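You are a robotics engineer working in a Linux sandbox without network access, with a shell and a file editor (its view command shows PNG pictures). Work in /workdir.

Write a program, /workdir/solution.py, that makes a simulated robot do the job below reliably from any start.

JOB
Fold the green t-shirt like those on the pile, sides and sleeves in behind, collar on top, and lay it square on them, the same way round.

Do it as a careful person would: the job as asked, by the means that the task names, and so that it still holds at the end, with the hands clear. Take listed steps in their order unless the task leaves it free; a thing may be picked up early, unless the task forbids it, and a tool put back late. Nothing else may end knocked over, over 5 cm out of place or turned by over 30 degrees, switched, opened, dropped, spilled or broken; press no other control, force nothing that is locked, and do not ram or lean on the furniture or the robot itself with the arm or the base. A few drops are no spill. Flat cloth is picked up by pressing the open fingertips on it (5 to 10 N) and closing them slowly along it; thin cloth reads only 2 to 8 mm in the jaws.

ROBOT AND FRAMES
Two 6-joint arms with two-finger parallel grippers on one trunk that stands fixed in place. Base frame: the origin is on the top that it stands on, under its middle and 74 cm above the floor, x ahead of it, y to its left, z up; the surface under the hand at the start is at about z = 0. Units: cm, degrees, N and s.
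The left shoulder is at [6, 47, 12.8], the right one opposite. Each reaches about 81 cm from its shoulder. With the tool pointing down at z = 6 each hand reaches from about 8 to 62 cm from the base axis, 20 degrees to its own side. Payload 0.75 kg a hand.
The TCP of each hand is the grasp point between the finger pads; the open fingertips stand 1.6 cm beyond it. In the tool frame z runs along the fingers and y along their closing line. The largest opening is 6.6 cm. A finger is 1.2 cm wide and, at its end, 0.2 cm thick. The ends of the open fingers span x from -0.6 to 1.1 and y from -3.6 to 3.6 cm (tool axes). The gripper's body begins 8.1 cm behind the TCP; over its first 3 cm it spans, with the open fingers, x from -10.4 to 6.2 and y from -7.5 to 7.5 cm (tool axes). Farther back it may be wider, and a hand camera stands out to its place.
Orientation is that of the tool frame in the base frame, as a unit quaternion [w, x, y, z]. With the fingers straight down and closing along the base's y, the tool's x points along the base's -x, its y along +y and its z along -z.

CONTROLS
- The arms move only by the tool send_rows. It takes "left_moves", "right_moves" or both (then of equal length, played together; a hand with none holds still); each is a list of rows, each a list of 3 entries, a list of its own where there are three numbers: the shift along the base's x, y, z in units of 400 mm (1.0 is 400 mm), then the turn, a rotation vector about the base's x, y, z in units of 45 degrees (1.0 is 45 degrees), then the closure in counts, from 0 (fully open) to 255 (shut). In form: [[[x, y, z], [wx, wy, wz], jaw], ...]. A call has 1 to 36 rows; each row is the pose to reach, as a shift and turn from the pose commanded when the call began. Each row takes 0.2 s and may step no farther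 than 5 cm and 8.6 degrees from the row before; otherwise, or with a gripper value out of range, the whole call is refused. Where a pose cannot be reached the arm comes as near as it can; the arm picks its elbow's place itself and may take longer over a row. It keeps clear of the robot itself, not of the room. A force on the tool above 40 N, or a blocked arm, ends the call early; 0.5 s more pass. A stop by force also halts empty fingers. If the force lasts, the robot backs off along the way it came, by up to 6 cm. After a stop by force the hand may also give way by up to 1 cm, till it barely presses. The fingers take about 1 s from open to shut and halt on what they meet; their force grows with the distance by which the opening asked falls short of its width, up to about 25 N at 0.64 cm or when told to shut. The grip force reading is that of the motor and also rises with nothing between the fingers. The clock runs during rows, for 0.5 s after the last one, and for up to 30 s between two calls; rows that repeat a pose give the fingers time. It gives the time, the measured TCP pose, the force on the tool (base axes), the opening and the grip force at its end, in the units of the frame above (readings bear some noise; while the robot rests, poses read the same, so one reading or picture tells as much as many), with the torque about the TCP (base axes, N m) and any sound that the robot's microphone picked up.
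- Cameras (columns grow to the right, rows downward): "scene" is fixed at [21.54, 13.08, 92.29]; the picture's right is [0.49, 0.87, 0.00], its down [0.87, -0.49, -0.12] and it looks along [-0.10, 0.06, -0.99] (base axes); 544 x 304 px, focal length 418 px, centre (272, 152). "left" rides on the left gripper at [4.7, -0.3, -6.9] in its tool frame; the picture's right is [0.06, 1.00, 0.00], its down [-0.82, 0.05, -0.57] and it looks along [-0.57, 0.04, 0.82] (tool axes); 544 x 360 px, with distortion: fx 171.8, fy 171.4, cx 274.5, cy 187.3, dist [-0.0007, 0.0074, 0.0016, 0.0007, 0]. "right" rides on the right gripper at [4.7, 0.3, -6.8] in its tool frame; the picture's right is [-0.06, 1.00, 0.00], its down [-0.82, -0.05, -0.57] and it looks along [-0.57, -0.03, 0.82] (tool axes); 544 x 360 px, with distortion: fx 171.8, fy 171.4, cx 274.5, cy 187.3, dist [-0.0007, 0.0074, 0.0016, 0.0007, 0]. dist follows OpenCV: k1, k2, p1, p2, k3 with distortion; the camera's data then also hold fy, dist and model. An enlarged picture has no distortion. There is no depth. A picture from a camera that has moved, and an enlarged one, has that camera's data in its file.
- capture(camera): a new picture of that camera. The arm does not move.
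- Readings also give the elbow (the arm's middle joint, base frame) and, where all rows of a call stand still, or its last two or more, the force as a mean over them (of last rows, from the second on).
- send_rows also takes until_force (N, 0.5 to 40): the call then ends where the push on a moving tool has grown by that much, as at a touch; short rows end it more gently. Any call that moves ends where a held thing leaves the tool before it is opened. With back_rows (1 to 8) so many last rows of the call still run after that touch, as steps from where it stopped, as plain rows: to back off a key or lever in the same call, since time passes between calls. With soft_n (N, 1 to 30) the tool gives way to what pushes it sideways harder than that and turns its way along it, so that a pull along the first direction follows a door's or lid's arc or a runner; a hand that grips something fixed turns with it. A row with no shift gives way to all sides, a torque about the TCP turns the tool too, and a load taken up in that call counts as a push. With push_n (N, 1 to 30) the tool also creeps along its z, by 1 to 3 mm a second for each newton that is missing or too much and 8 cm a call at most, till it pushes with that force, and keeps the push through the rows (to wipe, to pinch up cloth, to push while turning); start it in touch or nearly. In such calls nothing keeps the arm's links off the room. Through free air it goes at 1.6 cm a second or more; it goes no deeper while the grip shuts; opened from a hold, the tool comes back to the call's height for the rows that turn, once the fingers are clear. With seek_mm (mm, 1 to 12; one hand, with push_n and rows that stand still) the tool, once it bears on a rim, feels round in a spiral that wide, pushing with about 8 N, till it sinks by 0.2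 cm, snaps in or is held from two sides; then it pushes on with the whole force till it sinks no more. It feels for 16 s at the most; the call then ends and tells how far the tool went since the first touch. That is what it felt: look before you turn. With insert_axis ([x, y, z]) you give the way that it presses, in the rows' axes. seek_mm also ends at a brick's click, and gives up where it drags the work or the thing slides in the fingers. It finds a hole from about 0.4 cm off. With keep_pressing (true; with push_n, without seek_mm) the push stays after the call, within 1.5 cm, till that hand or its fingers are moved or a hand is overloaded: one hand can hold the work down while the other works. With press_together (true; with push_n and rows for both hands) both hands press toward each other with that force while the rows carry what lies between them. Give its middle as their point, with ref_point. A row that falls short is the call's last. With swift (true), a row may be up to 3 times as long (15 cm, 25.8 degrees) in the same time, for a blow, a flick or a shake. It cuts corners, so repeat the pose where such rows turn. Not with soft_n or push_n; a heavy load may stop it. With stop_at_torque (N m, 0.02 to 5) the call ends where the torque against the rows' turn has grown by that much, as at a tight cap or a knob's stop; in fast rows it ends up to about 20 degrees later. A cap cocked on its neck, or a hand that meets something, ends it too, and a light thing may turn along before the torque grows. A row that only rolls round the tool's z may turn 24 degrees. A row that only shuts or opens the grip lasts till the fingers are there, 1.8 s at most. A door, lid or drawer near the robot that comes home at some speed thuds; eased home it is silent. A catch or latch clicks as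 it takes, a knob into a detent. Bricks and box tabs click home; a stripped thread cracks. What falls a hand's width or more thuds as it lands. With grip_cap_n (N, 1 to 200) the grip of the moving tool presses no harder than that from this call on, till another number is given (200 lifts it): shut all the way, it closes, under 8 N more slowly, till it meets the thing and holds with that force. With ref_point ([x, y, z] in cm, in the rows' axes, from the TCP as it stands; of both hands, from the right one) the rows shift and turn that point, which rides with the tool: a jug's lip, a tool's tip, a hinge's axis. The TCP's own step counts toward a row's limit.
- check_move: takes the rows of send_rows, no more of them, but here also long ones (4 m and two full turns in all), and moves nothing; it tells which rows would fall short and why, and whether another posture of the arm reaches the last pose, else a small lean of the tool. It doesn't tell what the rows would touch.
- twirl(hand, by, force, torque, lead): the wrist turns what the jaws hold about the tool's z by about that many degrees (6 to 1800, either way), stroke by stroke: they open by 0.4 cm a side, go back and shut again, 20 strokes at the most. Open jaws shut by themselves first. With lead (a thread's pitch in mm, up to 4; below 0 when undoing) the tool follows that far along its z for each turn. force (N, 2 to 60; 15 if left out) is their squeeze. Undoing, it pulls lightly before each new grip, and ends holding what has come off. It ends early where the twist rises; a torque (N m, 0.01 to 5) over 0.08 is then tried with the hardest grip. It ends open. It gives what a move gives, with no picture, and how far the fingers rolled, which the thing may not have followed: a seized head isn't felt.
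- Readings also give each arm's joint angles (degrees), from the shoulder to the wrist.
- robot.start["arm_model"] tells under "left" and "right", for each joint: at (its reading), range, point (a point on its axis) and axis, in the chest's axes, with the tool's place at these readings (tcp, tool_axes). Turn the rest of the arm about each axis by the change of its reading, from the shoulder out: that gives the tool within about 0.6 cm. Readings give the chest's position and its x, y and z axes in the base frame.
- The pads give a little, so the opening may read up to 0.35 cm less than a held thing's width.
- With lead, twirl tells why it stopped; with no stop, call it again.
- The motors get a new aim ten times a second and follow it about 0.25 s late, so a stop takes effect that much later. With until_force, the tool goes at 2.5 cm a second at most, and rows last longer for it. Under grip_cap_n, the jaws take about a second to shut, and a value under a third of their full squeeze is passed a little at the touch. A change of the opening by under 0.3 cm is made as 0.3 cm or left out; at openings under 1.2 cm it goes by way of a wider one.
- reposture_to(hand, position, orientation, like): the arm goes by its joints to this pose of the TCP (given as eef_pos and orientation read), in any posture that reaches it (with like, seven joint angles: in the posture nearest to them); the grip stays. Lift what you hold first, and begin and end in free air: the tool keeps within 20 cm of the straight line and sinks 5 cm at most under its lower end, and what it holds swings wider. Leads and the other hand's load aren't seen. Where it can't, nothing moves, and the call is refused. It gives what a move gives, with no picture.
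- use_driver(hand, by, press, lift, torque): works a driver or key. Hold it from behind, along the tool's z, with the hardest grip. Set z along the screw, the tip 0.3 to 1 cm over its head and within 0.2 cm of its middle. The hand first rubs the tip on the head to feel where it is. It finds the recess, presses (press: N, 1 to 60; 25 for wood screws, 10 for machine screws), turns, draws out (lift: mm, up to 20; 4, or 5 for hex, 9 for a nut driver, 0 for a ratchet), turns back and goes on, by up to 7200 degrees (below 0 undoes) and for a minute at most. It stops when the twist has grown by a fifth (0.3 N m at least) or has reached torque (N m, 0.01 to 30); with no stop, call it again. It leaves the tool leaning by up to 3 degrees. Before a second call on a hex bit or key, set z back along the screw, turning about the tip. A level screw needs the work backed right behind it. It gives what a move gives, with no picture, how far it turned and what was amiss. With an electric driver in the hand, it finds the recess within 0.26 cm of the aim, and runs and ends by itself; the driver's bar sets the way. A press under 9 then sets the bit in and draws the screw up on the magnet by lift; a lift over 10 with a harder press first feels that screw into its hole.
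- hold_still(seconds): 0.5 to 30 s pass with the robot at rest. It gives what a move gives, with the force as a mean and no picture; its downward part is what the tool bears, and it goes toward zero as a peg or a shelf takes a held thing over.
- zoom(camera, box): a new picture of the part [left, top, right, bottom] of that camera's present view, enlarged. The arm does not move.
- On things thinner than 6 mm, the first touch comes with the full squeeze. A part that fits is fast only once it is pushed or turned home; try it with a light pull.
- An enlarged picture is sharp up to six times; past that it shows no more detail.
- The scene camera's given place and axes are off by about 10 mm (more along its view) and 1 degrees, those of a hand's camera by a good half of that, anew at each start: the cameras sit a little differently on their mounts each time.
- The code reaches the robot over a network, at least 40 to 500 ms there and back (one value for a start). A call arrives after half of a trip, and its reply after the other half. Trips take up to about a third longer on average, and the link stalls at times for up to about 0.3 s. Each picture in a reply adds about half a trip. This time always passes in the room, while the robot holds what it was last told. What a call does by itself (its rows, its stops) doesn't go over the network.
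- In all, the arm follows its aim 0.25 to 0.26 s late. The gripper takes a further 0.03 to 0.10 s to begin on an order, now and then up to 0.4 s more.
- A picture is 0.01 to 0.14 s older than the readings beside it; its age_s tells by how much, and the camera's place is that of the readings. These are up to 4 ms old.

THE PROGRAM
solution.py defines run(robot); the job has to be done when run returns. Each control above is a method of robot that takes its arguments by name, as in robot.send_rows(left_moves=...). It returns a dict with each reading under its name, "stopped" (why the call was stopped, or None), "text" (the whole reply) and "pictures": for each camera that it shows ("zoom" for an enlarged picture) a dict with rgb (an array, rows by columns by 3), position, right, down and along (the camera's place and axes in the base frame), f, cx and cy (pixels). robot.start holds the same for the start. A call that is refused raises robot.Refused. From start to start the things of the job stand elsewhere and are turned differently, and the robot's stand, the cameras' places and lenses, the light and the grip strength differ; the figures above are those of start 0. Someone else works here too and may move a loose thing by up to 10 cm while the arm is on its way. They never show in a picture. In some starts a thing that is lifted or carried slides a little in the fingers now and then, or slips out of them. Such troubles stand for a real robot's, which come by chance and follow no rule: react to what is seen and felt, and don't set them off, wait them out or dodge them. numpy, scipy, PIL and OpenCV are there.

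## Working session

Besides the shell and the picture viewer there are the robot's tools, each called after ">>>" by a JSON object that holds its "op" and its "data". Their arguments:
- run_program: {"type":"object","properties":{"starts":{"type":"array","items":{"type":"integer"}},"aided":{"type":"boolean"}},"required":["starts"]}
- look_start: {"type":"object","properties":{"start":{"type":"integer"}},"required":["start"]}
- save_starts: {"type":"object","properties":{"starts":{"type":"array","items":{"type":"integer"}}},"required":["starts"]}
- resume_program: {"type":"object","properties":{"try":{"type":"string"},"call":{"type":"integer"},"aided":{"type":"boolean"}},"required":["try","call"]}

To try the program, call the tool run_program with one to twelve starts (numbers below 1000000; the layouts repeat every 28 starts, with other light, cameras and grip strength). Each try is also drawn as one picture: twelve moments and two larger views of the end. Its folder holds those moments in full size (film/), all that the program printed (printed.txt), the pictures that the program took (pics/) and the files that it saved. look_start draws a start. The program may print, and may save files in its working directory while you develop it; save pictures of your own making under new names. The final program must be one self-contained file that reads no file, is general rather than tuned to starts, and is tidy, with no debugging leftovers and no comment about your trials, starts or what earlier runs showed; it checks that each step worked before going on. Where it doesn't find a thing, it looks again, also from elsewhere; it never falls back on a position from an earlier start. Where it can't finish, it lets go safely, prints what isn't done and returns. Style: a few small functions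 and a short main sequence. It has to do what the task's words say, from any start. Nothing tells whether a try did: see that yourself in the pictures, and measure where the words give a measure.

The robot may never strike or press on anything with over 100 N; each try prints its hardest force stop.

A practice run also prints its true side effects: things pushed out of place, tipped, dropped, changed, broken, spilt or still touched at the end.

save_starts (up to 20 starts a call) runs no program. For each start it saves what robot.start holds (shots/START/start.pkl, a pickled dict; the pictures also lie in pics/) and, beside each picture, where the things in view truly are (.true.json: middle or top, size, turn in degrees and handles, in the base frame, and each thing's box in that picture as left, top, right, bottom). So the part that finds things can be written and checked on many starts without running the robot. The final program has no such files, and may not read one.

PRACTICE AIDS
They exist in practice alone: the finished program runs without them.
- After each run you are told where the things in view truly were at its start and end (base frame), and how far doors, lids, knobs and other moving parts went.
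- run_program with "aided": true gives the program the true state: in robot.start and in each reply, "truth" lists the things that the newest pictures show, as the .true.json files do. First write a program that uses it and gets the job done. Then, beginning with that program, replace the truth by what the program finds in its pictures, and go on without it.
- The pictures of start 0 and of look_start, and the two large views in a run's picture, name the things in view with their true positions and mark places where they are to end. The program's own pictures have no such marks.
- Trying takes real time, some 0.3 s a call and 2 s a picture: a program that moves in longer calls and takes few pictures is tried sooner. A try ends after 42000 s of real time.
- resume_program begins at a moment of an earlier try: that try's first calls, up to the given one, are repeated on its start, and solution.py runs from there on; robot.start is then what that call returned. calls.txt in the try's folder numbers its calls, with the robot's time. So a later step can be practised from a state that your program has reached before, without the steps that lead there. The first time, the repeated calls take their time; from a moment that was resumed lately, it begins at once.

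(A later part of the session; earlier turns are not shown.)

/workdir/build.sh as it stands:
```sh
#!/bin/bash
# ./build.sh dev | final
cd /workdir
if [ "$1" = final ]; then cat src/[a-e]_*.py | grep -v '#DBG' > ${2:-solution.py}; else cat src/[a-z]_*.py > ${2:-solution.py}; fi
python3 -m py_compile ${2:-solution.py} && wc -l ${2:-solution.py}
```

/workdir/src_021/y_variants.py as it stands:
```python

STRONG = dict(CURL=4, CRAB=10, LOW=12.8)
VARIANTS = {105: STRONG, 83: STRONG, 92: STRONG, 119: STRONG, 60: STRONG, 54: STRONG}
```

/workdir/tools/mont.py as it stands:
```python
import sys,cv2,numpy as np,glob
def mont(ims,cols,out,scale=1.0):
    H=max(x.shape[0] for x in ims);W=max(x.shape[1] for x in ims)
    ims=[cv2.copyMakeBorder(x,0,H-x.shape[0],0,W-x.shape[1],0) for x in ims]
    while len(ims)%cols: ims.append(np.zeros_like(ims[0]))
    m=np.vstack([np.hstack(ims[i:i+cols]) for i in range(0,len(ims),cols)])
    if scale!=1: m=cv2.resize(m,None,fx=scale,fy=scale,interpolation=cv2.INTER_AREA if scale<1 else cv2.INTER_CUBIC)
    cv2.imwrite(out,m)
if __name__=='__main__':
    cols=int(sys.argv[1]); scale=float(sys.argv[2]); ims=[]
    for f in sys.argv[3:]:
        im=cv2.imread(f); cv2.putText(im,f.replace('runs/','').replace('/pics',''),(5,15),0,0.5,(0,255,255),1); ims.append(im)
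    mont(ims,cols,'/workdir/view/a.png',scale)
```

```bash
cd /workdir; ./build.sh dev; cp -r src src_022; cat src/b_vision.py src/c_find.py
```

```text
1067 solution.py

# ---------------------------------------------------------------- pictures

def colour_masks(rgb):
    """The shirt, the pile, the print's red roof and the dark robot, with the table taken as white."""
    colours = cv2.GaussianBlur(rgb, (3, 3), 0).astype(np.float32) + 6
    palest = colours.min(2)
    white = np.median(colours[palest >= np.percentile(palest[::4, ::4], 92)], 0)
    r, g, b = cv2.split(colours / white)
    shirt, pile = (g > 1.17 * r) & (g > 1.05 * b), (r > 1.5 * b) & (r > g)
    light = np.maximum(r, g)
    return dict(shirt=shirt, pile=pile, roof=(r > 1.7 * g) & (r > 1.7 * b), light=light,
                dark=(light < 0.4) & ~shirt & ~pile)


def project(picture, points):
    d = points - picture['position']
    depth = np.maximum(d @ picture['along'], 1e-3)
    return (picture['cx'] + picture['f'] * (d @ picture['right']) / depth,
            picture['cy'] + picture.get('fy', picture['f']) * (d @ picture['down']) / depth)


def rays(picture, u, v):
    return (np.outer((u - picture['cx']) / picture['f'], picture['right']) + picture['along']
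            + np.outer((v - picture['cy']) / picture.get('fy', picture['f']), picture['down']))


def fingertips(opening):
    return np.array([FINGERTIP * [1, s, 1] + [0, s * opening / 2, 0] for s in (-1, 1)])


def mount_error(picture, at, opening):
    """How far a hand's camera sits from its given place (tool axes), by where the fingertips show."""
    turn, tips = rotation(at), fingertips(opening)
    u, v = project(picture, at[:3] + turn.apply(tips))
    top, found = int(v.mean()) - 30, []
    grey, cloth = picture['light'], picture['shirt']
    for side, left in ((1, int(u.mean()) - 110), (-1, int(u.mean()) + 5)):
        box = np.s_[top:top + 85, left:left + 105]
        low, high = np.percentile(grey[box], [5, 85])
        dark = (grey[box] < low + 0.4 * (high - low)) & ~cloth[box]
        count, labels = cv2.connectedComponents(
            cv2.morphologyEx(dark.astype(np.uint8), cv2.MORPH_OPEN, np.ones((3, 3))))
        if count < 2:
            return None
        rows, columns = np.nonzero(labels == np.bincount(labels[-12:].ravel(), minlength=count)[1:].argmax() + 1)
        outermost = side * columns - 1.2 * rows
        corner = outermost > outermost.max() - 1
        found.append([columns[corner].mean() + left, rows[corner].mean() + top])
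    sight = turn.inv().apply(rays(picture, *np.transpose(found)))
    across = np.eye(3) - np.einsum('ni,nj->nij', sight, sight) / (sight ** 2).sum(1)[:, None, None]
    error = (np.linalg.solve(across.sum(0), np.einsum('nij,nj->i', across, tips))
             - turn.inv().apply(picture['position'] - at[:3]))
    return error if np.linalg.norm(error) < 2.4 else None


def hidden_by_robot(picture):
    """Pixels that show the dark robot, or lie where the camera's own fingers are."""
    width = 21 if 'tips' in picture else 5
    hidden = cv2.morphologyEx(picture['dark'].astype(np.uint8), cv2.MORPH_OPEN, np.ones((width, width)))
    if 'tips' in picture:
        u, v = project(picture, picture['tips'])
        rows, columns = np.indices(hidden.shape)
        below, aside = rows - v.mean(), abs(columns - u.mean()) - abs(u[1] - u[0]) / 2
        hidden |= (below > 0.1 * aside - 5) & (aside > 0.25 * below - 4)
    return cv2.dilate(hidden, np.ones((5, 5))) > 0


def sample(layer, points):
    return map_coordinates(layer.astype(float), ((points - ORIGIN) / CELL).T, order=1, mode='nearest')


def clearance(mask):
    """The distance of each cell from the nearest one outside the mask."""
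    return cv2.distanceTransform(mask.astype(np.uint8), cv2.DIST_L2, 5) * CELL


def largest_patch(mask, convex=False):
    """The largest patch of a mask, with its holes filled."""
    contours, _ = cv2.findContours(mask.astype(np.uint8), cv2.RETR_EXTERNAL, cv2.CHAIN_APPROX_NONE)
    largest = [cv2.convexHull(c) if convex else c for c in sorted(contours, key=cv2.contourArea)[-1:]]
    return cv2.drawContours(np.zeros(mask.shape, np.uint8), largest, -1, 1, -1) > 0


class View:
    """A top view of the shirt or the pile, with the parts that the camera could not see."""

    def __init__(self, picture, thing='shirt', z=0.5, offsets=None):
        self.picture, self.thing, self.z = picture, thing, z
        self.pixels = project(picture, np.dstack([GRID, np.full(GRID.shape[:2], z)]))
        self.hidden = self.layer(hidden_by_robot(picture), outside=1)
        self.coloured = self.layer(picture[thing])
        self.patch = largest_patch(self.coloured | self.layer(picture['roof']) & (clearance(~self.coloured) < 3),
                                   convex=thing == 'pile')
        holes = (self.patch & ~self.coloured & (clearance(self.patch) > 1)).astype(np.uint8)
        self.plain = self.patch & ~largest_patch(cv2.morphologyEx(holes, cv2.MORPH_OPEN, np.ones((5, 5))))
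        self.offsets = [] if offsets is None else offsets

    def layer(self, mask, outside=0):
        u, v = (np.clip(c, -9, 1e4).astype(np.float32) for c in self.pixels)
        return cv2.remap(mask.astype(np.float32), u, v, cv2.INTER_LINEAR, borderValue=outside) > 0.5

    def outline(self):
        """Evenly spaced points round the cloth, anticlockwise."""
        if self.patch.sum() * CELL ** 2 < 60:
            raise Hidden(f'the {self.thing} is not in view')
        contours, _ = cv2.findContours(self.patch.astype(np.uint8), cv2.RETR_EXTERNAL, cv2.CHAIN_APPROX_NONE)
        points = ORIGIN + CELL * contours[0][:, 0, ::-1]
        points = sum(np.roll(points, k, 0) for k in range(-2, 3)) / 5
        way = np.r_[0, np.cumsum(np.linalg.norm(np.diff(points, axis=0), axis=1))]
        return np.column_stack([np.interp(np.arange(0, way[-1], CELL), way, c) for c in points.T])

    def shows(self, points):
        """Which of these points lie clear of everything hidden."""
        return sample(clearance(~self.hidden), points) > 0.8

    def require(self, points, share=0.9):
        if self.shows(points).sum() <= share * len(points):
            raise Hidden(f'the {self.thing} is partly hidden')

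    def expected_offset(self, hand, xy):
        """What to take from a place in this view to get the hand's reading there."""
        weights = [(1 if h == hand else 0.3) / (np.sum((at - xy) ** 2) + 100) for h, at, _ in self.offsets]
        return np.average([o for _, _, o in self.offsets], 0, weights) if weights else np.zeros(2)


def rough_offset(view, close, centre, expected, search):
    """The shift, up to search cm from the expected one, that lays a close view best on a wider one."""
    reach, half = int(search / CELL), int(14 / CELL)
    wide = np.where(view.hidden, 0, np.where(view.plain, 1, -1))
    near = np.where(close.hidden, 0, np.where(close.coloured, 1, -1)) * np.exp(-((GRID - centre) ** 2).sum(2) / 98)

    def cut(layer, middle, size):
        i, j = np.round((middle - ORIGIN) / CELL).astype(int) + 2 * size
        return np.pad(layer, 2 * size)[i - size:i + size, j - size:j + size].astype(np.float32)

    near = cut(near, centre, half)
    score = cv2.matchTemplate(cut(wide, centre + expected, half + reach), near, cv2.TM_CCORR) / max(abs(near).sum(), 1)
    shifts = CELL * (np.dstack(np.indices(score.shape)) - reach)
    best = np.unravel_index(np.argmax(score - 0.25 * (shifts ** 2).sum(2) / search ** 2), score.shape)
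    return expected + shifts[best]


def register(view, picture, expected, search):
    """The place of a hand's fingertips in a view less their read place."""
    pivot = picture['tips'].mean(0)
    close = View(picture, view.thing, view.z)
    start = np.r_[rough_offset(view, close, pivot[:2], expected, search), 0, 0, 0, 0]
    cloth = cv2.medianBlur(picture[view.thing].astype(np.uint8), 5)
    v, u = np.nonzero((cv2.morphologyEx(cloth, cv2.MORPH_GRADIENT, np.ones((3, 3))) > 0) & ~hidden_by_robot(picture))
    sight = rays(picture, u[::5], v[::5])
    distance = cv2.GaussianBlur(clearance(~view.plain) - clearance(view.plain) + CELL * (view.plain - 0.5), (0, 0), 1)

    def spots(error):
        turn = Rotation.from_rotvec(error[3:], degrees=True)
        camera, turned = pivot + error[:3] + turn.apply(picture['position'] - pivot), turn.apply(sight)
        return camera[:2] + turned[:, :2] * (view.z - camera[2]) / np.minimum(turned[:, 2:], -1e-3)

    def misfit(error):
        off = sample(distance, spots(error)) / (0.35 + 0.005 * spread ** 2)
        return np.r_[0.5 * off / np.sqrt(1 + off ** 2), (error - start) / [1, 1, 0.4, 2.5, 2.5, 1.5]]

    spread = np.linalg.norm(spots(start) - start[:2] - pivot[:2], axis=1)
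    used = (spread < 20) & (sample(clearance(~view.hidden), spots(start)) > 1) & (sample(distance, spots(start)) > -2.5)
    if used.sum() < 20:
        return start[:2]
    sight, spread = sight[used], spread[used]
    fit = least_squares(misfit, start, x_scale=[1, 1, 1, 4, 4, 4], max_nfev=20)
    register.last = fit.x, spots(fit.x), start[:2] #DBG
    return fit.x[:2]


# ---------------------------------------------------------------- places on the cloth

def stretch(outline, index, first, last):
    """The part of an outline from first to last cm beyond one of its points."""
    steps = np.arange(round(first / CELL), round(last / CELL), 1 if last > first else -1)
    return outline[(index + steps) % len(outline)]


def fit_line(points):
    """The middle and direction of a row of points, and how far they stray from straight."""
    middle = points.mean(0)
    direction = np.linalg.svd(points - middle, full_matrices=False)[2][0]
    direction *= np.sign(direction @ (points[-1] - points[0]))
    return middle, direction, abs((points - middle) @ left_of(direction)).max()


def bends(outline):
    """By how many degrees an outline turns left at each of its points."""
    span = int(2 / CELL)
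    before, after = outline - np.roll(outline, span, 0), np.roll(outline, -span, 0) - outline
    return wrap(bearing(after.T) - bearing(before.T))


def find_tip(view, near=None):
    """The point that sticks out farthest on the side of a place, or else of the robot, and the way it points."""
    outline, middle = view.outline(), GRID[view.patch].mean(0)
    view.require(outline, 0.7)
    out, towards = outline - middle, 180 if near is None else bearing(near - middle)
    index = np.argmax(np.linalg.norm(out, axis=1) * (abs(wrap(bearing(out.T) - towards)) < 50))
    view.require(stretch(outline, index, -4, 4))
    return outline[index], unit(out[index])


def find_hem(view, sleeve):
    """The hem's corner, farthest from the held sleeve, and the hem's direction from there."""
    outline = view.outline()
    length = np.linalg.norm(outline - sleeve, axis=1)
    index = np.argmax(length + 0.05 * np.minimum(bends(outline), 80))
    view.require(stretch(outline, index, -10, 10))
    middle, along, crooked = fit_line(stretch(outline, index, -1, -8))
    side_middle, side, _ = fit_line(stretch(outline, index, 1, 5))
    angle = wrap(bearing(along) - bearing(side))
    find_hem.last = length[index], angle, crooked, bearing(along) #DBG
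    doubt = np.clip(50.5 - length[index], 0, 2) / 2       # a corner that lies short may be folded under
    if length[index] < 45 or abs(angle - 92) > 25 - 13 * doubt or crooked > 0.5 - 0.2 * doubt or bearing(along) > 142:
        raise Failed('the hem does not lie flat')
    return middle + along * ((side_middle - middle) @ left_of(side)) / (along @ left_of(side)), along


def find_print(view):
    """The middle of the printed house and the direction of its roof, which points to the collar."""
    depth = clearance(view.patch)
    roof = largest_patch((depth > 1.2) & view.layer(view.picture['roof']))
    near = clearance(~roof) < 6.5
    wall = largest_patch((depth > 0.5) & near & ~view.coloured & ~roof)
    if roof.sum() * CELL ** 2 < 3 or wall.sum() * CELL ** 2 < 10:
        view.require(view.outline(), 0.97)
        raise Failed(f'the print on the {view.thing} does not show')
    return GRID[roof | wall].mean(0), unit(GRID[roof].mean(0) - GRID[wall].mean(0))


def find_shoulder(view):
    """Where the collar meets the shoulder seam on the wearer's left, and the seam's direction."""
    outline = view.outline()
    house, up = find_print(view)
    guess = house + 15.5 * up - 5.8 * left_of(up)
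    score = bends(outline) - np.sum((outline - guess) ** 2, 1)
    index = np.argmax(score)
    view.require(stretch(outline, index, -10, 10))
    middle, along, crooked = fit_line(stretch(outline, index, -1.5, -9.5))
    neck = fit_line(stretch(outline, index, 1, 10))[1]
    find_shoulder.last = score[index], wrap(bearing(along) - bearing(up)), crooked, wrap(bearing(neck) - bearing(up)),np.linalg.norm(outline[index]-guess) #DBG
    if score[index] < 20 or crooked > 0.8 or abs(wrap(bearing(neck) - bearing(up) - 90)) > 30:
        raise Failed('the shoulder does not lie flat')
    return middle + along * ((outline[index] - middle) @ along), along


def fit_sides(points, centre, up):
    """The direction of two long edges on either side of a centre, and how far to its left each of them lies."""
    for _ in range(3):
        along, across = (points - centre) @ up, (points - centre) @ left_of(up)
        edges = [across < -3, across > 3]
        if min(edge.sum() for edge in edges) < 10:
            raise Hidden('the edges of the cloth do not show')
        up = unit(up + np.mean([np.polyfit(along[edge], across[edge], 1)[0] for edge in edges]) * left_of(up))
    return up, np.array([np.median((points[edge] - centre) @ left_of(up)) for edge in edges])


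def find_oblong(view, up):
    """The middle, lengthwise direction, length and width of a folded garment, and how far it sticks out of them."""
    outline, centre = view.outline(), GRID[view.patch].mean(0)
    for _ in range(2):
        along = (outline - centre) @ up
        up, sides = fit_sides(outline[abs(along) < 0.36 * np.ptp(along)], centre, up)
    along, across = (outline - centre) @ up, (outline - centre) @ left_of(up) - sides.mean()
    inner = along[abs(across) < 0.4 * np.ptp(sides)]
    ends = np.array([np.percentile(inner[inner < 0], 30), np.percentile(inner[inner > 0], 85)])
    beyond = np.maximum(abs(along - ends.mean()) - np.ptp(ends) / 2, abs(across) - np.ptp(sides) / 2)
    return Oblong(centre + ends.mean() * up + sides.mean() * left_of(up), up, np.ptp(ends), np.ptp(sides), beyond.max())


def find_strip(view):
    """The shirt with its sides folded in, with the middle of the cross fold as its middle."""
    house, up = find_print(view)
    outline = view.outline()
    for _ in range(2):
        fold = house - (FOLD_AT - PRINT_AT) * up
        edges = outline[abs((outline - fold) @ up - 2) < 14]
        view.require(edges, 0.75)
        up, sides = fit_sides(edges[view.shows(edges)], fold, up)
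    middle = fold + sides.mean() * left_of(up)
    beyond = abs((outline - middle) @ left_of(up)) - np.ptp(sides) / 2
    return Oblong(middle, up, np.ptp(outline @ up), np.ptp(sides), beyond.max())


def find_folded(view, pile):
    """The shirt on the pile; where it seems too small, a part of it may be hidden."""
    shirt = find_oblong(view, find_print(view)[1])
    view.require(view.outline(), 0.9 if shirt.length < pile.length - 1 or shirt.width < pile.width - 2.5 else 0.6)
    return shirt


def find_pile(view):
    """The pile; a dark edge may be its shadow, so that only matters where its shape is odd."""
    pile = find_oblong(view, find_print(view)[1])
    filled = view.patch.sum() * CELL ** 2 / (pile.length * pile.width)
    if filled < 0.93 or abs(pile.width / pile.length - 0.875) > 0.04:
        view.require(view.outline())
    return pile


def find_push(before, view, centre):
    """By how much the top of the pile has shifted, and turned about a centre, between two views of one camera."""
    def top(v):
        return v.coloured & ~v.layer(v.picture['roof'])

    def bare(v):
        return clearance(~v.hidden & ~v.layer(v.picture['shirt'])) > 1

    def misfit(push):
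        places = centre + turned(edge - centre - push[:2], -push[2])
        off = np.where(sample(known, places) > 0.5, sample(distance, places) / 0.4, 0.5)
        return np.r_[off / np.sqrt(1 + off ** 2), push / [3, 3, 10]]

    solid = cv2.morphologyEx(top(view).astype(np.uint8), cv2.MORPH_OPEN, np.ones((3, 3)))
    edge = GRID[(solid > 0) & (clearance(solid) < 1.1 * CELL) & bare(view)]
    known, old = bare(before), top(before)
    distance = cv2.GaussianBlur(clearance(~old) - clearance(old) + CELL * old, (0, 0), 1)
    if len(edge) * CELL < 15:
        return np.zeros(3)
    guesses = [np.array([x, y, angle], float) for x in range(-10, 11) for y in range(-10, 11) for angle in range(-21, 22, 7)]
    guess = min(guesses, key=lambda push: np.sum(misfit(push) ** 2))
    fit = least_squares(misfit, guess + 0.01, x_scale=[1, 1, 4], diff_step=None)
    find_push.last = len(edge) * CELL, np.mean(abs(fit.fun[:-3]) < 0.7), np.mean(abs(misfit(np.zeros(3))[:-3]) < 0.7) #DBG
    return fit.x if np.mean(abs(fit.fun[:-3]) < 0.7) > 0.7 else np.zeros(3)
```

```bash
cd /workdir; cat src/d_motion.py src/y_variants.py src/z_dbg.py; cat tools/key.sh
```

```text
# ---------------------------------------------------------------- moving

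def rows_needed(start, goal, step, turn):
    shift = np.linalg.norm((goal - start)[:, :3], axis=1)
    angle = np.maximum(np.degrees((rotation(goal) * rotation(start).inv()).magnitude()), abs(goal - start)[:, 3])
    return max(1, int(np.ceil(max(shift.max() / step, angle.max() / turn))))


def tcp(p):
    return p[:3] - rotation(p).apply([0, 0, TCP_TO_TIPS])


class Arms:
    """Both arms. A leg of a move is a dict with a pose for each moving hand, and maybe step or rows."""

    def __init__(self, robot):
        self.robot, self.reading = robot, robot.start
        self.aim = {hand: read_pose(robot.start, hand) for hand in HANDS}
        self.closure = dict.fromkeys(HANDS, 0)
        self.droop = dict.fromkeys(HANDS, 0)
        self.mount = dict.fromkeys(HANDS)
        self.holding, self.scene_offsets = set(), []

    def at(self, hand):
        return read_pose(self.reading, hand, self.aim[hand][3])

    def opening(self, hand):
        return self.reading[hand + '_gripper_width']

    def plan(self, legs, pace=1):
        hands = [h for h in HANDS if any(h in leg for leg in legs)]
        track = [np.array([self.aim[h] for h in hands])]
        goal, change = track[0], None
        for leg in legs:
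            start, goal = goal, np.array([leg.get(h, p) for h, p in zip(hands, goal)])
            count = max(leg.get('rows', 1), rows_needed(start, goal, leg.get('step', 4.6 * pace), 7.8 * max(pace, 1)))
            for row in np.linspace(start, goal, count + 1)[1:]:
                row, change = cleared(dict(zip(hands, row)), self.aim, change)
                STRAINS.append((strain({**self.aim, **row}).max(), stage(), row, change)) #DBG
                if strain({**self.aim, **row}).max() > 3:
                    raise Failed('there is no room for the arms')
                row = np.array(list(row.values()))
                track += list(np.linspace(track[-1], row, rows_needed(track[-1], row, 4.7 * pace, 8.4 * max(pace, 1)) + 1)[1:])
        return [dict(zip(hands, row)) for row in track[1:]]

    def moves(self, rows):
        return {h + '_moves': [[((tcp(row[h]) - tcp(self.aim[h])) / 40).tolist(),
                                ((rotation(row[h]) * rotation(self.aim[h]).inv()).as_rotvec(degrees=True) / 45).tolist(),
                                self.closure[h]] for row in rows] for h in rows[0]}

    def can(self, *legs):
        """Whether the arms reach these legs and keep clear of the robot."""
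        rows = self.plan(legs, pace=3)
        return 'fall short' not in self.robot.check_move(**self.moves(rows[-36:]))['text']

    def levelled(self, rows):
        """The rows, raised by how much more the soft arms will droop there, by their weight and friction."""
        before, raised = dict(self.droop), []
        for last, row in zip([self.aim] + rows, rows):
            for hand, p in row.items():
                reach = np.linalg.norm(p[:2] - SHOULDER[hand][:2])
                rising = np.sign(posture(hand, p)[3] - posture(hand, last[hand])[3])
                self.droop[hand] += np.clip(reach * (ARM_SAG * reach + SHOULDER_LAG * rising) - self.droop[hand], -1.1, 1.1)
            raised.append({h: shifted(p, z=self.droop[h] - before[h]) for h, p in row.items()})
        return raised

    def move(self, *legs, trust=0.6, level=False):
        """Plays the legs. The soft arms trail; trust is the share of that which later moves make up for.

        A level move goes in short stages, which keep the hands at their height.
        """
        pace, batch = (0.78, 4) if level else (1, 36)
        rows = self.plan(legs, pace)
        for _ in range(8 + 2 * len(rows) // batch):
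            moves = self.moves(self.levelled(rows[:batch]) if level else rows[:batch])
            self.robot.last = rows[:batch][-1] #DBG
            self.reading = self.robot.send_rows(**moves)
            short = re.search(r'as far as the arm can: row (\d+)', self.reading['text'])
            done = int(short[1]) if short else batch
            self.aim.update(rows[:done][-1])
            share = 1 if short or self.reading['stopped'] else 0.8 if level else trust * (done >= len(rows))
            self.aim.update({h: self.aim[h] + share * (self.at(h) - self.aim[h]) for h in rows[0]})
            lost = {h for h in self.holding if self.opening(h) < 0.05}
            self.holding -= lost
            if lost or self.reading['stopped']:
                raise Failed('the cloth slipped from the fingers' if lost else self.reading['stopped'])
            if done >= len(rows):
                return
            rows = self.plan(rows[done:], pace)
        raise Failed('the arms do not get there')

    def set_jaws(self, hands, opening, now=True):
        """Opens or shuts the fingers, at once or during the next move."""
        self.holding -= set(hands)
        self.closure.update(dict.fromkeys(hands, round(255 * (1 - opening / FULL_OPENING))))
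        if now:
            self.reading = self.robot.send_rows(**self.moves([{h: self.aim[h] for h in hands}]))

    def press_and_shut(self, hands, force):
        """Presses the fingertips straight down and shuts them."""
        moves = self.moves([{h: self.aim[h] for h in hands}] * 8)
        for rows in moves.values():
            rows[-1][2] = 255
        self.reading = self.robot.send_rows(**moves, push_n=force, insert_axis=[0, 0, -1])
        self.closure.update(dict.fromkeys(hands, 255))
        self.droop.update(dict.fromkeys(hands, 0))
        self.aim.update({h: self.at(h) for h in hands})

    def picture(self, camera):
        picture = dict(self.robot.capture(camera=camera)['pictures'][camera])
        picture.update(colour_masks(picture['rgb']))
        if camera in HANDS:
            at, opening = self.at(camera), self.opening(camera)
            if self.mount[camera] is None and opening > 4:
                self.mount[camera] = mount_error(picture, at, opening)
            if self.mount[camera] is not None:
                picture['position'] = picture['position'] + rotation(at).apply(self.mount[camera])
            picture['tips'] = at[:3] + rotation(at).apply(fingertips(opening))
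        return picture


def park(arms, *hands):
    """Takes open hands up and out of the scene camera's way."""
    arms.set_jaws(hands, FULL_OPENING, now=False)
    up = {h: shifted(arms.aim[h], (max(0, 20 - arms.aim[h][0]) / 2, 0), max(0, 18 - arms.aim[h][2])) for h in hands}
    arms.move(up, {h: PARK[h] for h in hands})


def overlook(hand, spot):
    """A pose from which the hand's camera sees a spot from high up."""
    x, side = np.clip(spot[0] - 4, 4, 36), np.sign(SHOULDER[hand][1])
    nearest = abs(SHOULDER[hand][1]) - np.sqrt(36 ** 2 - (x - SHOULDER[hand][0]) ** 2)
    return pose((x, side * max(side * spot[1], nearest, 15)), 38.5, 0, np.clip(10 - 1.3 * spot[0], 0, 10), 180)


def survey(arms, find, hand, spot, thing='shirt', z=0.5):
    """A view and what is found in it: the scene camera's or, where that is blocked, a hand's."""
    view = View(arms.picture('scene'), thing, z, arms.scene_offsets)
    for aside in (0, -7, 7, -14):
        try:
            return view, find(view)
        except Hidden:
            seen = GRID[view.patch]
            spot = seen.mean(0) if len(seen) * CELL ** 2 > 150 else spot
        arms.set_jaws([hand], FULL_OPENING, now=False)
        arms.move({hand: shifted(arms.aim[hand], z=max(0, 18 - arms.aim[hand][2]))},
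                  {hand: overlook(hand, np.add(spot, (aside, 0)))})
        view = View(arms.picture(hand), thing, z)
    return view, find(view)


def level_grips(xy, yaw, lean):
    """Poses with both fingertips on the table at xy, those nearest to the wanted yaw and lean first."""
    options = [(turn, tilt) for turn in range(-60, 61, 10) for tilt in range(-36, 49, 4)]
    for turn, tilt in sorted(options, key=lambda o: 1.2 * abs(o[0]) + abs(o[1] - lean)):
        p = pose(xy, 0, yaw + turn, tilt, yaw + turn)
        lowest_edge = rotation(p).apply([0.25 + 0.85 * np.clip(tilt / 6, -1, 1), 0, 0])
        yield shifted(p, -lowest_edge[:2], -lowest_edge[2])


def choose_grips(arms, grips):
    """For each hand the best grip that it can come down to, next to the hand before it."""
    chosen = {}
    for hand, grip in grips.items():
        for p in level_grips(*grip):
            heights = [{h: shifted(q, z=z) for h, q in {**chosen, hand: p}.items()} for z in (2, -1)]
            if all(strain(poses).max() < 0.3 for poses in heights) and arms.can(*heights):
                chosen[hand] = p
                break
        else:
            raise Failed(f'the {hand} hand cannot get there')
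    return chosen


def line_up(arms, view, places, choose, heights=(7, 3)):
    """Hovers over places in a view and returns the poses that meet them; choose gives poses for places as read."""
    offsets = {h: view.expected_offset(h, xy) for h, xy in places.items()}
    for height, search in zip(heights, (7 if view.offsets else 11, 3)):
        poses = choose({h: xy - offsets[h] for h, xy in places.items()})
        far = any(np.linalg.norm((arms.aim[h] - p)[:2]) > 12 for h, p in poses.items())
        arms.move(*[{h: shifted(p, z=z) for h, p in poses.items()} for z in [height + 8] * far + [height]])
        found = {h: register(view, arms.picture(h), offsets[h], search) for h in places}
        for h in places: say('REG', h, height, found[h].round(1)) #DBG
        if len(places) == 2:        # along the cloth, half of what the pictures differ by is their own error
            way = left_of(unit(places['left'] - places['right']))
            error = (found['left'] - found['right']) @ way / 2 * way
            found = {'left': found['left'] - error / 2, 'right': found['right'] + error / 2}
        poses, offsets = {h: shifted(p, offsets[h] - found[h]) for h, p in poses.items()}, found
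    view.offsets += [(h, xy, offsets[h]) for h, xy in places.items()]
    return poses


def pinch(arms, view, grips, opening, thickness, force=6, above=1.0):
    """Picks the cloth up at places in a view; grips gives each hand's place, yaw and lean.

    Where a grip is not within the wanted thickness, the hands let go again and get out of the way.
    """
    arms.set_jaws(grips, opening, now=False)
    poses = line_up(arms, view, {h: grip[0] for h, grip in grips.items()},
                    lambda places: choose_grips(arms, {h: (xy, *grips[h][1:]) for h, xy in places.items()}))
    arms.move({'step': 1, **{h: shifted(p, z=above) for h, p in poses.items()}})
    arms.press_and_shut(grips, force)
    say('GRASP', {h: (p.round(1).tolist(), (arms.at(h) - p)[:3].round(1).tolist(), arms.opening(h)) for h, p in poses.items()}) #DBG
    if all(thickness[0] <= arms.opening(h) <= thickness[1] for h in grips):
        arms.holding |= set(grips)
        return poses
    release(arms, grips, opening)
    park(arms, *grips)
    return None


def release(arms, hands, opening=FULL_OPENING, back=4):
    """Opens the fingers and draws them out of the cloth, back along themselves and up."""
    arms.set_jaws(hands, opening)
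    arms.move({h: shifted(arms.aim[h] - np.r_[rotation(arms.aim[h]).apply([0, 0, back]), 0, 0, 0], z=8.5 - back)
               for h in hands})


def let_go(arms):
    """Sets down what the hands hold on the free part of the table, and parks them."""
    shut = [h for h in HANDS if arms.closure[h] == 255]
    arms.holding.clear()
    if shut:
        arms.move({h: np.r_[np.maximum(arms.aim[h][:2], (16, 0)), 5, arms.aim[h][3], 0, 0] for h in shut})
        release(arms, shut)
    park(arms, *HANDS)

VARIANTS = {}

# ---------------------------------------------------------------- development only
import os, pickle, time
STRAINS = []
def say(*a):
    with open('log.txt', 'a') as f: print(*a, file=f)
def snap(arms, camera, name):
    arms.robot.label = name; arms.robot.capture(camera=camera)
class Logged:
    def __init__(s, robot):
        s.r, s.start, s.Refused, s.n, s.t0, s.label, s.arms = robot, robot.start, robot.Refused, 0, time.time(), None, None
        s.reading = {k: v for k, v in robot.start.items() if k != 'pictures'}; s.truth = {}
    def note(s, what, o, t):
        s.n += 1; msg = f"#{s.n} {what} t={o.get('time')} real={time.time()-t:.0f}/{time.time()-s.t0:.0f}"
        if 'rows' in what:
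            s.reading = {k: v for k, v in o.items() if k != 'pictures'}
            for h in s.last:
                at = read_pose(o, h, s.last[h][3])
                msg += f" | {h[0]} {s.last[h].round(1).tolist()} err={(at-s.last[h]).round(1).tolist()} F={o[h+'_wrist_force']} w={o[h+'_gripper_width']}"
        for l in o['text'].split('\n'):
            if any(k in l for k in ('out of reach', 'stopped', 'sound', 'heard', 'left the', 'slip', 'short', 'leant')): msg += '\n    !! ' + l
        s.truth.update({k: x for x in o.get('truth') or [] for k in ('green', 'yellow') if k in x['name']})
        g = [x for x in o.get('truth') or [] if 'green' in x['name']]
        if g and 'rows' in what: g = g[0]; msg += f"\n      own={g.get('own_corners')} neck={g.get('neck')}"
        say(msg); return o
    def send_rows(s, **k):
        t = time.time(); n = len(k.get('left_moves') or k['right_moves']); return s.note(f'{stage()} rows={n}', s.r.send_rows(**k), t)
    def check_move(s, **k):
        t = time.time(); return s.note('check', s.r.check_move(**k), t)
    def capture(s, camera):
        t = time.time(); o = s.note('cap ' + camera, s.r.capture(camera=camera), t)
        name = s.label or stage(); s.label = None
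        pickle.dump(dict(pic=o['pictures'][camera], truth=o.get('truth'), reading=s.reading, n=s.n), open(f'{s.n:03d}_{name}_{camera}.pkl', 'wb'))
        return o
    def __getattr__(s, k): return getattr(s.r, k)
def stage():
    import sys
    f = sys._getframe(); names = []
    while f: names.append(f.f_code.co_name); f = f.f_back
    names = [n for n in names if n not in ('stage', 'send_rows', 'capture', 'move', 'picture', 'run', '_run', '<module>', 'set_jaws') and n in globals()]
    return '.'.join(names[::-1][-2:]).replace('_', '') or 'run'
_moves = Arms.moves
def _logged_moves(self, rows):
    self.robot.last = rows[-1]; return _moves(self, rows)
Arms.moves = _logged_moves
def start_id(robot):
    for i in range(30):
        s = pickle.load(open(f'/workdir/shots/{i}/start.pkl', 'rb'))
        if np.allclose(s['pictures']['scene']['position'], robot.start['pictures']['scene']['position'], atol=0.05): return i
_run = run
def run(robot):
    sid = int(os.getcwd().split('start')[-1]) if 'start' in os.getcwd() else start_id(robot)
    v = VARIANTS.get(sid, {}); globals().update(v); say('START', sid, v)
    try: _run(Logged(robot))
    except Exception:
        import traceback; say(traceback.format_exc()); raise
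#!/bin/bash
# key.sh run starts...
r=$1; shift
for s in "$@"; do echo "== $s"; grep -E '^(START|GRASP|STRIP|PILE|DROPS|FAILED|RESULT|NOTE)|!! (stopped|the .* leant|.*out of reach)' /workdir/runs/${r}_start$s/log.txt | sed -E 's/np.float64//g; s/array//g; s/([0-9]\.[0-9][0-9])[0-9]+/\1/g; s/ +/ /g' | cut -c1-200; done
```

>>> {"op": "run_program", "data": {"starts": [126,154,109,79,82,122,95,78,52,57,61,56], "aided": true}}

```text
start 126: the program ran to its end; ended at 185 s after 99 calls; force stops 0; side effects: none; picture: runs/022_start126/film.png
truly, at the start (base frame, cm): green t-shirt middle [23.1, 14.1, 2.6], its own corners (two of the hem, then the upper outer ends) [[23.2, 8.2, 0.6], [19.8, 12.4, 0.2], [26.6, 13.8, 0.1], [9.5, 19.4, 0.7]], the middle of its top edge [21.0, 19.3, 0.2], 20% lying open; folded yellow t-shirt middle [21.9, -15.9, 3.1], turned -119.0 degrees; folded red t-shirt middle [22.4, -16.6, 1.0], turned -122.0 degrees
truly, at the end (base frame, cm): green t-shirt middle [20.6, -15.4, 5.3], its own corners (two of the hem, then the upper outer ends) [[31.5, -15.3, 5.1], [27.5, -22.1, 5.7], [27.0, -15.8, 5.2], [24.2, -21.3, 5.1]], the middle of its top edge [31.0, -22.8, 4.3], 30% lying open; folded yellow t-shirt middle [21.9, -15.9, 3.1], turned -119.0 degrees; folded red t-shirt middle [22.4, -16.6, 1.0], turned -122.0 degrees

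start 154: the program ran to its end; ended at 178 s after 117 calls; force stops 0; side effects: none; picture: runs/022_start154/film.png
truly, at the start (base frame, cm): green t-shirt middle [23.1, 14.1, 2.6], its own corners (two of the hem, then the upper outer ends) [[23.2, 8.2, 0.6], [19.8, 12.4, 0.2], [26.6, 13.8, 0.1], [9.5, 19.4, 0.7]], the middle of its top edge [21.0, 19.3, 0.2], 20% lying open; folded yellow t-shirt middle [21.9, -15.9, 3.1], turned -119.0 degrees; folded red t-shirt middle [22.4, -16.6, 1.0], turned -122.0 degrees
truly, at the end (base frame, cm): green t-shirt middle [17.3, -11.8, 5.5], its own corners (two of the hem, then the upper outer ends) [[27.4, -12.9, 5.0], [20.6, -18.1, 5.1], [24.3, -13.2, 5.2], [18.5, -18.0, 5.7]], the middle of its top edge [27.8, -19.9, 3.4], 29% lying open; folded red t-shirt middle [22.0, -16.4, 1.0], turned -122.0 degrees; folded yellow t-shirt middle [17.5, -12.3, 3.1], turned -132.0 degrees
Not done: the shirt does not lie square on the pile

start 109: the program ran to its end; ended at 244 s after 150 calls; force stops 0; side effects: child tee is still touched; picture: runs/022_start109/film.png
truly, at the start (base frame, cm): green t-shirt middle [13.8, 14.1, 2.6], its own corners (two of the hem, then the upper outer ends) [[17.2, 9.3, 0.6], [12.1, 10.8, 0.2], [16.8, 15.8, 0.1], [-0.4, 10.8, 0.7]], the middle of its top edge [9.1, 17.2, 0.2], 21% lying open
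truly, at the end (base frame, cm): green t-shirt middle [0.2, -23.3, 5.2], its own corners (two of the hem, then the upper outer ends) [[11.3, -23.1, 5.1], [9.4, -31.8, 4.9], [5.1, -23.7, 5.1], [4.1, -28.9, 4.8]], the middle of its top edge [12.6, -24.6, 4.4], 30% lying open

start 79: the program ran to its end; ended at 165 s after 96 calls; force stops 0; side effects: none; picture: runs/022_start79/film.png
truly, at the start (base frame, cm): green t-shirt middle [20.2, 9.8, 2.6], its own corners (two of the hem, then the upper outer ends) [[22.7, 4.4, 0.6], [17.9, 6.8, 0.2], [23.5, 10.9, 0.1], [5.6, 9.0, 0.7]], the middle of its top edge [16.1, 13.6, 0.2], 20% lying open; folded yellow t-shirt middle [21.0, -22.3, 3.1], turned -62.0 degrees; folded red t-shirt middle [22.3, -22.5, 1.0], turned -65.0 degrees
truly, at the end (base frame, cm): green t-shirt middle [20.3, -23.2, 5.7], its own corners (two of the hem, then the upper outer ends) [[27.5, -16.4, 5.2], [25.0, -20.2, 6.0], [22.9, -15.5, 6.3], [26.6, -24.5, 5.2]], the middle of its top edge [32.4, -18.2, 3.9], 28% lying open; folded yellow t-shirt middle [20.6, -22.5, 3.1], turned -63.0 degrees; folded red t-shirt middle [22.2, -22.5, 1.0], turned -65.0 degrees

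start 82: the program ran to its end; ended at 212 s after 130 calls; force stops 0; side effects: none; picture: runs/022_start82/film.png
truly, at the start (base frame, cm): green t-shirt middle [18.4, 14.8, 2.6], its own corners (two of the hem, then the upper outer ends) [[19.0, 8.9, 0.6], [15.3, 12.8, 0.2], [21.9, 14.8, 0.1], [4.4, 19.0, 0.7]], the middle of its top edge [15.9, 19.8, 0.2], 21% lying open; folded yellow t-shirt middle [17.2, -23.2, 3.1], turned -106.0 degrees; folded red t-shirt middle [17.9, -24.4, 1.0], turned -109.0 degrees
truly, at the end (base frame, cm): green t-shirt middle [15.5, -22.9, 5.3], its own corners (two of the hem, then the upper outer ends) [[24.5, -22.9, 5.0], [22.1, -27.3, 4.8], [21.8, -21.2, 5.5], [20.4, -29.3, 5.3]], the middle of its top edge [28.8, -25.6, 3.5], 30% lying open; folded red t-shirt middle [17.6, -24.2, 1.0], turned -109.0 degrees; folded yellow t-shirt middle [16.4, -23.0, 3.1], turned -107.0 degrees

start 122: the program ran to its end; ended at 249 s after 130 calls; force stops 0; side effects: none; picture: runs/022_start122/film.png
truly, at the start (base frame, cm): green t-shirt middle [22.9, 14.1, 2.6], its own corners (two of the hem, then the upper outer ends) [[25.9, 8.9, 0.6], [20.9, 10.9, 0.2], [26.1, 15.5, 0.1], [8.5, 12.0, 0.7]], the middle of its top edge [18.6, 17.6, 0.2], 20% lying open
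truly, at the end (base frame, cm): green t-shirt middle [20.4, -9.2, 5.5], its own corners (two of the hem, then the upper outer ends) [[30.1, -7.9, 5.1], [25.7, -9.3, 4.8], [25.7, -5.8, 5.6], [25.2, -14.7, 5.5]], the middle of its top edge [33.8, -10.6, 4.2], 28% lying open; folded yellow t-shirt middle [21.6, -9.3, 3.1], turned -93.0 degrees

start 95: the program ran to its end; ended at 149 s after 96 calls; force stops 0; side effects: none; picture: runs/022_start95/film.png
truly, at the start (base frame, cm): green t-shirt middle [18.7, 7.8, 2.6], its own corners (two of the hem, then the upper outer ends) [[19.4, 1.9, 0.6], [15.6, 5.7, 0.2], [22.2, 7.9, 0.1], [4.6, 11.7, 0.7]], the middle of its top edge [16.1, 12.7, 0.2], 20% lying open; folded yellow t-shirt middle [24.3, -25.6, 3.1], turned -74.0 degrees; folded red t-shirt middle [25.7, -25.4, 1.0], turned -77.0 degrees
truly, at the end (base frame, cm): green t-shirt middle [23.0, -26.1, 5.7], its own corners (two of the hem, then the upper outer ends) [[31.5, -20.0, 4.6], [27.0, -24.6, 5.3], [27.2, -21.9, 6.1], [28.8, -30.0, 5.3]], the middle of its top edge [35.9, -22.6, 4.3], 28% lying open; folded yellow t-shirt middle [24.3, -25.6, 3.1], turned -74.0 degrees; folded red t-shirt middle [25.7, -25.4, 1.0], turned -77.0 degrees

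start 78: the program ran to its end; ended at 212 s after 114 calls; force stops 0; side effects: none; picture: runs/022_start78/film.png
truly, at the start (base frame, cm): green t-shirt middle [17.1, 15.3, 2.6], its own corners (two of the hem, then the upper outer ends) [[19.0, 9.6, 0.6], [14.5, 12.6, 0.2], [20.5, 16.1, 0.1], [2.5, 16.2, 0.7]], the middle of its top edge [13.6, 19.6, 0.2], 21% lying open; folded yellow t-shirt middle [4.8, -24.3, 3.1], turned -90.0 degrees; folded red t-shirt middle [5.8, -25.1, 1.0], turned -92.0 degrees
truly, at the end (base frame, cm): green t-shirt middle [4.2, -24.4, 5.3], its own corners (two of the hem, then the upper outer ends) [[13.2, -22.5, 5.2], [13.0, -30.0, 5.2], [9.8, -19.3, 5.8], [10.3, -28.1, 4.7]], the middle of its top edge [17.2, -26.8, 4.0], 30% lying open; folded yellow t-shirt middle [4.8, -24.3, 3.1], turned -90.0 degrees; folded red t-shirt middle [5.8, -25.1, 1.0], turned -92.0 degrees

start 52: the program ran to its end; ended at 147 s after 96 calls; force stops 0; side effects: child tee is still touched; picture: runs/022_start52/film.png
truly, at the start (base frame, cm): green t-shirt middle [22.4, 10.1, 2.6], its own corners (two of the hem, then the upper outer ends) [[24.1, 4.3, 0.6], [19.7, 7.5, 0.2], [25.9, 10.7, 0.1], [7.9, 11.6, 0.7]], the middle of its top edge [19.1, 14.5, 0.2], 21% lying open; folded yellow t-shirt middle [17.1, -24.4, 3.1], turned -73.0 degrees; folded red t-shirt middle [18.4, -24.2, 1.0], turned -76.0 degrees
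truly, at the end (base frame, cm): green t-shirt middle [15.7, -25.8, 5.5], its own corners (two of the hem, then the upper outer ends) [[23.8, -19.4, 5.2], [23.5, -25.5, 6.1], [20.6, -21.4, 5.6], [20.8, -30.2, 6.1]], the middle of its top edge [28.7, -23.8, 4.3], 28% lying open; folded yellow t-shirt middle [17.1, -24.4, 3.1], turned -73.0 degrees; folded red t-shirt middle [18.4, -24.2, 1.0], turned -76.0 degrees

start 57: the program ran to its end; ended at 188 s after 96 calls; force stops 0; side effects: none; picture: runs/022_start57/film.png
truly, at the start (base frame, cm): green t-shirt middle [12.4, 19.2, 2.6], its own corners (two of the hem, then the upper outer ends) [[15.8, 14.4, 0.6], [10.7, 15.9, 0.2], [15.4, 20.9, 0.1], [-1.8, 15.9, 0.7]], the middle of its top edge [7.7, 22.3, 0.2], 20% lying open; folded yellow t-shirt middle [6.1, -25.1, 3.1], turned -77.0 degrees; folded red t-shirt middle [7.4, -25.0, 1.0], turned -80.0 degrees
truly, at the end (base frame, cm): green t-shirt middle [4.2, -24.4, 5.4], its own corners (two of the hem, then the upper outer ends) [[12.1, -18.1, 5.2], [14.0, -22.1, 5.6], [8.1, -19.1, 5.5], [10.0, -27.4, 5.8]], the middle of its top edge [16.8, -22.6, 4.3], 28% lying open; folded yellow t-shirt middle [5.8, -25.3, 3.1], turned -77.0 degrees; folded red t-shirt middle [7.2, -25.2, 1.0], turned -80.0 degrees

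start 61: the program ran to its end; ended at 187 s after 113 calls; force stops 0; side effects: none; picture: runs/022_start61/film.png
truly, at the start (base frame, cm): green t-shirt middle [22.3, 19.6, 2.6], its own corners (two of the hem, then the upper outer ends) [[24.4, 14.0, 0.6], [19.8, 16.9, 0.2], [25.7, 20.5, 0.1], [7.7, 20.0, 0.7]], the middle of its top edge [18.6, 23.8, 0.2], 20% lying open; folded yellow t-shirt middle [17.0, -21.8, 3.1], turned -61.0 degrees; folded red t-shirt middle [18.3, -21.9, 1.0], turned -63.0 degrees
truly, at the end (base frame, cm): green t-shirt middle [13.7, -23.3, 5.5], its own corners (two of the hem, then the upper outer ends) [[21.7, -14.9, 4.7], [17.7, -21.6, 5.4], [19.1, -18.7, 5.9], [19.2, -27.5, 4.9]], the middle of its top edge [25.4, -17.8, 4.3], 28% lying open; folded yellow t-shirt middle [17.0, -21.5, 3.1], turned -64.0 degrees; folded red t-shirt middle [18.2, -21.7, 1.0], turned -67.0 degrees

start 56: the program ran to its end; ended at 222 s after 115 calls; force stops 0; side effects: none; picture: runs/022_start56/film.png
truly, at the start (base frame, cm): green t-shirt middle [20.1, 0.1, 2.6], its own corners (two of the hem, then the upper outer ends) [[20.4, -5.9, 0.6], [16.9, -1.8, 0.2], [23.6, -0.1, 0.1], [6.3, 4.9, 0.7]], the middle of its top edge [17.9, 5.2, 0.2], 20% lying open; folded yellow t-shirt middle [13.8, -23.4, 3.1], turned -106.0 degrees; folded red t-shirt middle [14.5, -24.6, 1.0], turned -108.0 degrees
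truly, at the end (base frame, cm): green t-shirt middle [12.7, -23.1, 5.3], its own corners (two of the hem, then the upper outer ends) [[23.3, -23.6, 4.6], [20.7, -30.8, 4.7], [19.0, -19.3, 6.3], [15.4, -29.1, 5.1]], the middle of its top edge [25.2, -26.5, 4.2], 29% lying open; folded yellow t-shirt middle [13.8, -23.4, 3.1], turned -106.0 degrees; folded red t-shirt middle [14.5, -24.6, 1.0], turned -108.0 degrees
```

```bash
cd /workdir; ./build.sh dev /tmp/dev_build.py; R=""; for s in 126 154 109 79 82 122 95 78 52 57 61 56; do R="$R runs/022_start$s"; done; K=8 python3 dev/t_end.py view/e22.png 4 end $R; for s in 126 154 109 79 82 122 95 78 52 57 61 56; do echo "== $s"; grep -E '^(STRIP|FAILED|RESULT|NOTE)' runs/022_start$s/log.txt | sed -E 's/np.float64//g; s/array//g; s/([0-9]\.[0-9])[0-9]+/\1/g; s/ +/ /g' | cut -c1-170; done
```

```text
1067 /tmp/dev_build.py
022/126 end corners [[-12.7, 9.9], [-12.0, -10.0], [10.0, -11.9], [9.9, 10.6]] neck [11.3 -1.6] top 8.2 pile moved [0. 0.] 0.0
022/154 end corners [[-11.7, 9.3], [-10.6, -9.7], [11.5, -10.7], [11.1, 11.2]] neck [12.7  1.2] top 8.7 pile moved [-4.4  3.6] -13.0
   (no truth for pile)
022/109 end corners [[-11.6, 14.3], [-14.6, -6.0], [5.8, -10.6], [10.1, 12.1]] neck [9.7 1.8] top 7.4 pile moved [0. 0.] 0.0
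022/79 end corners [[11.4, 9.4], [-11.1, 9.1], [-11.9, -9.4], [12.2, -11.5]] neck [12.5 -1.5] top 8.1 pile moved [-0.4 -0.2] -1.0
022/82 end corners [[-11.8, 9.6], [-11.3, -10.3], [12.1, -10.4], [11.2, 11.2]] neck [12.6  1.1] top 7.9 pile moved [-0.8  0.2] -1.0
022/122 end corners [[-11.7, 9.4], [-12.2, -8.8], [10.2, -11.2], [11.3, 9.8]] neck [12.3 -0.7] top 8.1 pile moved [0. 0.] 0.0
022/95 end corners [[10.6, 8.8], [-12.1, 9.2], [-11.8, -9.7], [10.6, -11.5]] neck [12.  -0.3] top 8.3 pile moved [0. 0.] 0.0
022/78 end corners [[-10.6, 10.7], [-12.6, -8.3], [9.9, -12.3], [11.9, 9.7]] neck [12.4 -2.5] top 8.0 pile moved [0. 0.] 0.0
022/52 end corners [[11.6, 7.3], [-11.4, 10.1], [-12.7, -9.4], [9.0, -12.6]] neck [11.3 -2.8] top 8.6 pile moved [0. 0.] 0.0
022/57 end corners [[9.5, 11.5], [-11.3, 10.2], [-11.7, -7.7], [9.8, -10.6]] neck [11.3  0.2] top 8.3 pile moved [-0.3 -0.2] 0.0
022/61 end corners [[9.4, 8.5], [-13.5, 10.0], [-14.8, -8.7], [7.1, -12.5]] neck [ 9.2 -0.4] top 8.0 pile moved [0.  0.3] -3.0
022/56 end corners [[-10.9, 10.3], [-12.2, -9.3], [10.3, -10.9], [10.3, 10.4]] neck [11.8  0.2] top 7.7 pile moved [0. 0.] 0.0
== 126
NOTE span 38.1
STRIP Oblong(middle=([26.0, 13.3]), up=([0.9, 0.1]), length=(46.7), width=(19.1), sticks_out=(1.0))
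NOTE aside 0.5 25.8
NOTE push [-0. 0. -0.]
NOTE push [-0. 0. 0.]
RESULT Oblong(middle=([ 19.3, -16.0]), up=([ 0.8, -0.5]), length=(24.7), width=(20.9), sticks_out=(0.8)) -3.0 0.0
== 154
NOTE span 39.5
STRIP Oblong(middle=([29.6, 15.6]), up=([0.9, 0.1 ]), length=(48.1), width=(19.9), sticks_out=(0.6))
NOTE aside 0.5 24.9
NOTE push [ 0. -0. 0.]
NOTE push [ -3.5 2.5 -10.7]
RESULT Oblong(middle=([ 17.9, -10.7]), up=([ 0.7, -0.6]), length=(25.0), width=(20.4), sticks_out=(1.7)) -10.0 3.6
FAILED the shirt does not lie square on the pile
== 109
NOTE span 39.6
STRIP Oblong(middle=([31.8, 13.6]), up=([0.9, 0.1]), length=(48.7), width=(20.1), sticks_out=(0.9))
NOTE aside 1.1 11.7
NOTE push [0. 0. 0.]
NOTE push [-0. 0. -0.]
RESULT Oblong(middle=([ 1.8, -25.7]), up=([ 0.9, -0.2]), length=(24.8), width=(22.4), sticks_out=(0.9)) -8.0 0.7
== 79
NOTE span 38.6
STRIP Oblong(middle=([30.1, 15.9]), up=([0.9, 0.1]), length=(48.2), width=(19.3), sticks_out=(0.7))
NOTE aside 0.5 29.6
NOTE push [0. 0. 0.2]
NOTE push [-0. -0. -0.1]
RESULT Oblong(middle=([ 21.6, -21.5 ]), up=([0.8 , 0.4]), length=(24.7), width=(19.3), sticks_out=(0.7)) -2.0 1.4
== 82
NOTE span 41.6
STRIP Oblong(middle=([33.3 , 15.7]), up=([0.9, 0.0]), length=(47.8), width=(19.3), sticks_out=(0.3))
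NOTE aside 0.5 16.2
NOTE push [ 0. -0. -0.]
NOTE push [0. 0. 0.]
RESULT Oblong(middle=([ 18.2, -23.2]), up=([ 0.9, -0.2]), length=(25.8), width=(20.7), sticks_out=(0.7)) 2.0 0.0
== 122
NOTE span 40.6
STRIP Oblong(middle=([31.7 , 18.2]), up=([0.9, 0.1]), length=(47.9), width=(19.3), sticks_out=(0.6))
NOTE aside 0.5 32.5
NOTE push [ 0. -0. -0.]
NOTE push [0. 0. 0.1]
RESULT Oblong(middle=([22.9, -8.5]), up=([ 0.9, -0.1]), length=(24.8), width=(19.8), sticks_out=(0.6)) -1.0 0.7
== 95
NOTE span 39.6
STRIP Oblong(middle=([29.8, 14.6]), up=([0.9, 0.1]), length=(47.6), width=(19.1), sticks_out=(0.6))
NOTE aside 0.5 27.4
NOTE push [0. 0. 0.]
NOTE push [ 0. -0. -0.1]
RESULT Oblong(middle=([ 25.0, -26.4]), up=([0.9, 0.3]), length=(24.9), width=(19.9), sticks_out=(0.3)) -0.0 1.7
== 78
NOTE span 39.0
STRIP Oblong(middle=([30.8, 14.4]), up=([0.9, 0.1]), length=(49.2), width=(19.4), sticks_out=(1.5))
NOTE aside 1.1 13.3
NOTE push [-0. -0. -0.]
NOTE push [ 0. -0. -0.1]
RESULT Oblong(middle=([ 5.8, -24.5]), up=([ 0.9, -0.1]), length=(25.2), width=(21.1), sticks_out=(1.0)) -7.0 0.8
== 52
NOTE span 39.7
STRIP Oblong(middle=([31.9, 14.0]), up=([0.9, 0.1]), length=(48.5), width=(19.7), sticks_out=(0.9))
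NOTE aside 0.5 22.2
NOTE push [0. 0. 0.]
NOTE push [0. 0. 0.]
RESULT Oblong(middle=([ 19.0, -26.8]), up=([0.9, 0.2]), length=(25.5), width=(20.3), sticks_out=(0.6)) -4.0 2.7
== 57
NOTE span 39.9
STRIP Oblong(middle=([28.6, 14.7]), up=([0.9, 0.1]), length=(48.1), width=(19.2), sticks_out=(0.3))
NOTE aside 0.5 16.3
NOTE push [-0. -0. -0.]
NOTE push [ 0. -0. -0.1]
RESULT Oblong(middle=([ 5.7, -24.1]), up=([0.9 , 0.3]), length=(24.0), width=(20.9), sticks_out=(1.0)) 3.0 0.8
== 61
NOTE span 39.9
STRIP Oblong(middle=([29.0, 14.6 ]), up=([0.9, 0.1]), length=(48.1), width=(19.2), sticks_out=(2.1))
NOTE aside 0.5 25.3
NOTE push [-0. -0. -0.]
NOTE push [-0. 0. 0.2]
RESULT Oblong(middle=([ 14.3, -23.2]), up=([0.9, 0.3 ]), length=(24.7), width=(20.5), sticks_out=(0.3)) -8.0 2.1
== 56
NOTE span 40.2
STRIP Oblong(middle=([30.9 , 15.6]), up=([0.9, 0.1]), length=(49.0), width=(19.2), sticks_out=(1.6))
NOTE aside 0.7 14.7
NOTE push [-0. 0. 0.1]
NOTE push [-0. 0. 0.1]
RESULT Oblong(middle=([ 13.9, -23.3]), up=([ 0.9, -0.3]), length=(25.1), width=(20.5), sticks_out=(0.8)) -2.0 0.5
```

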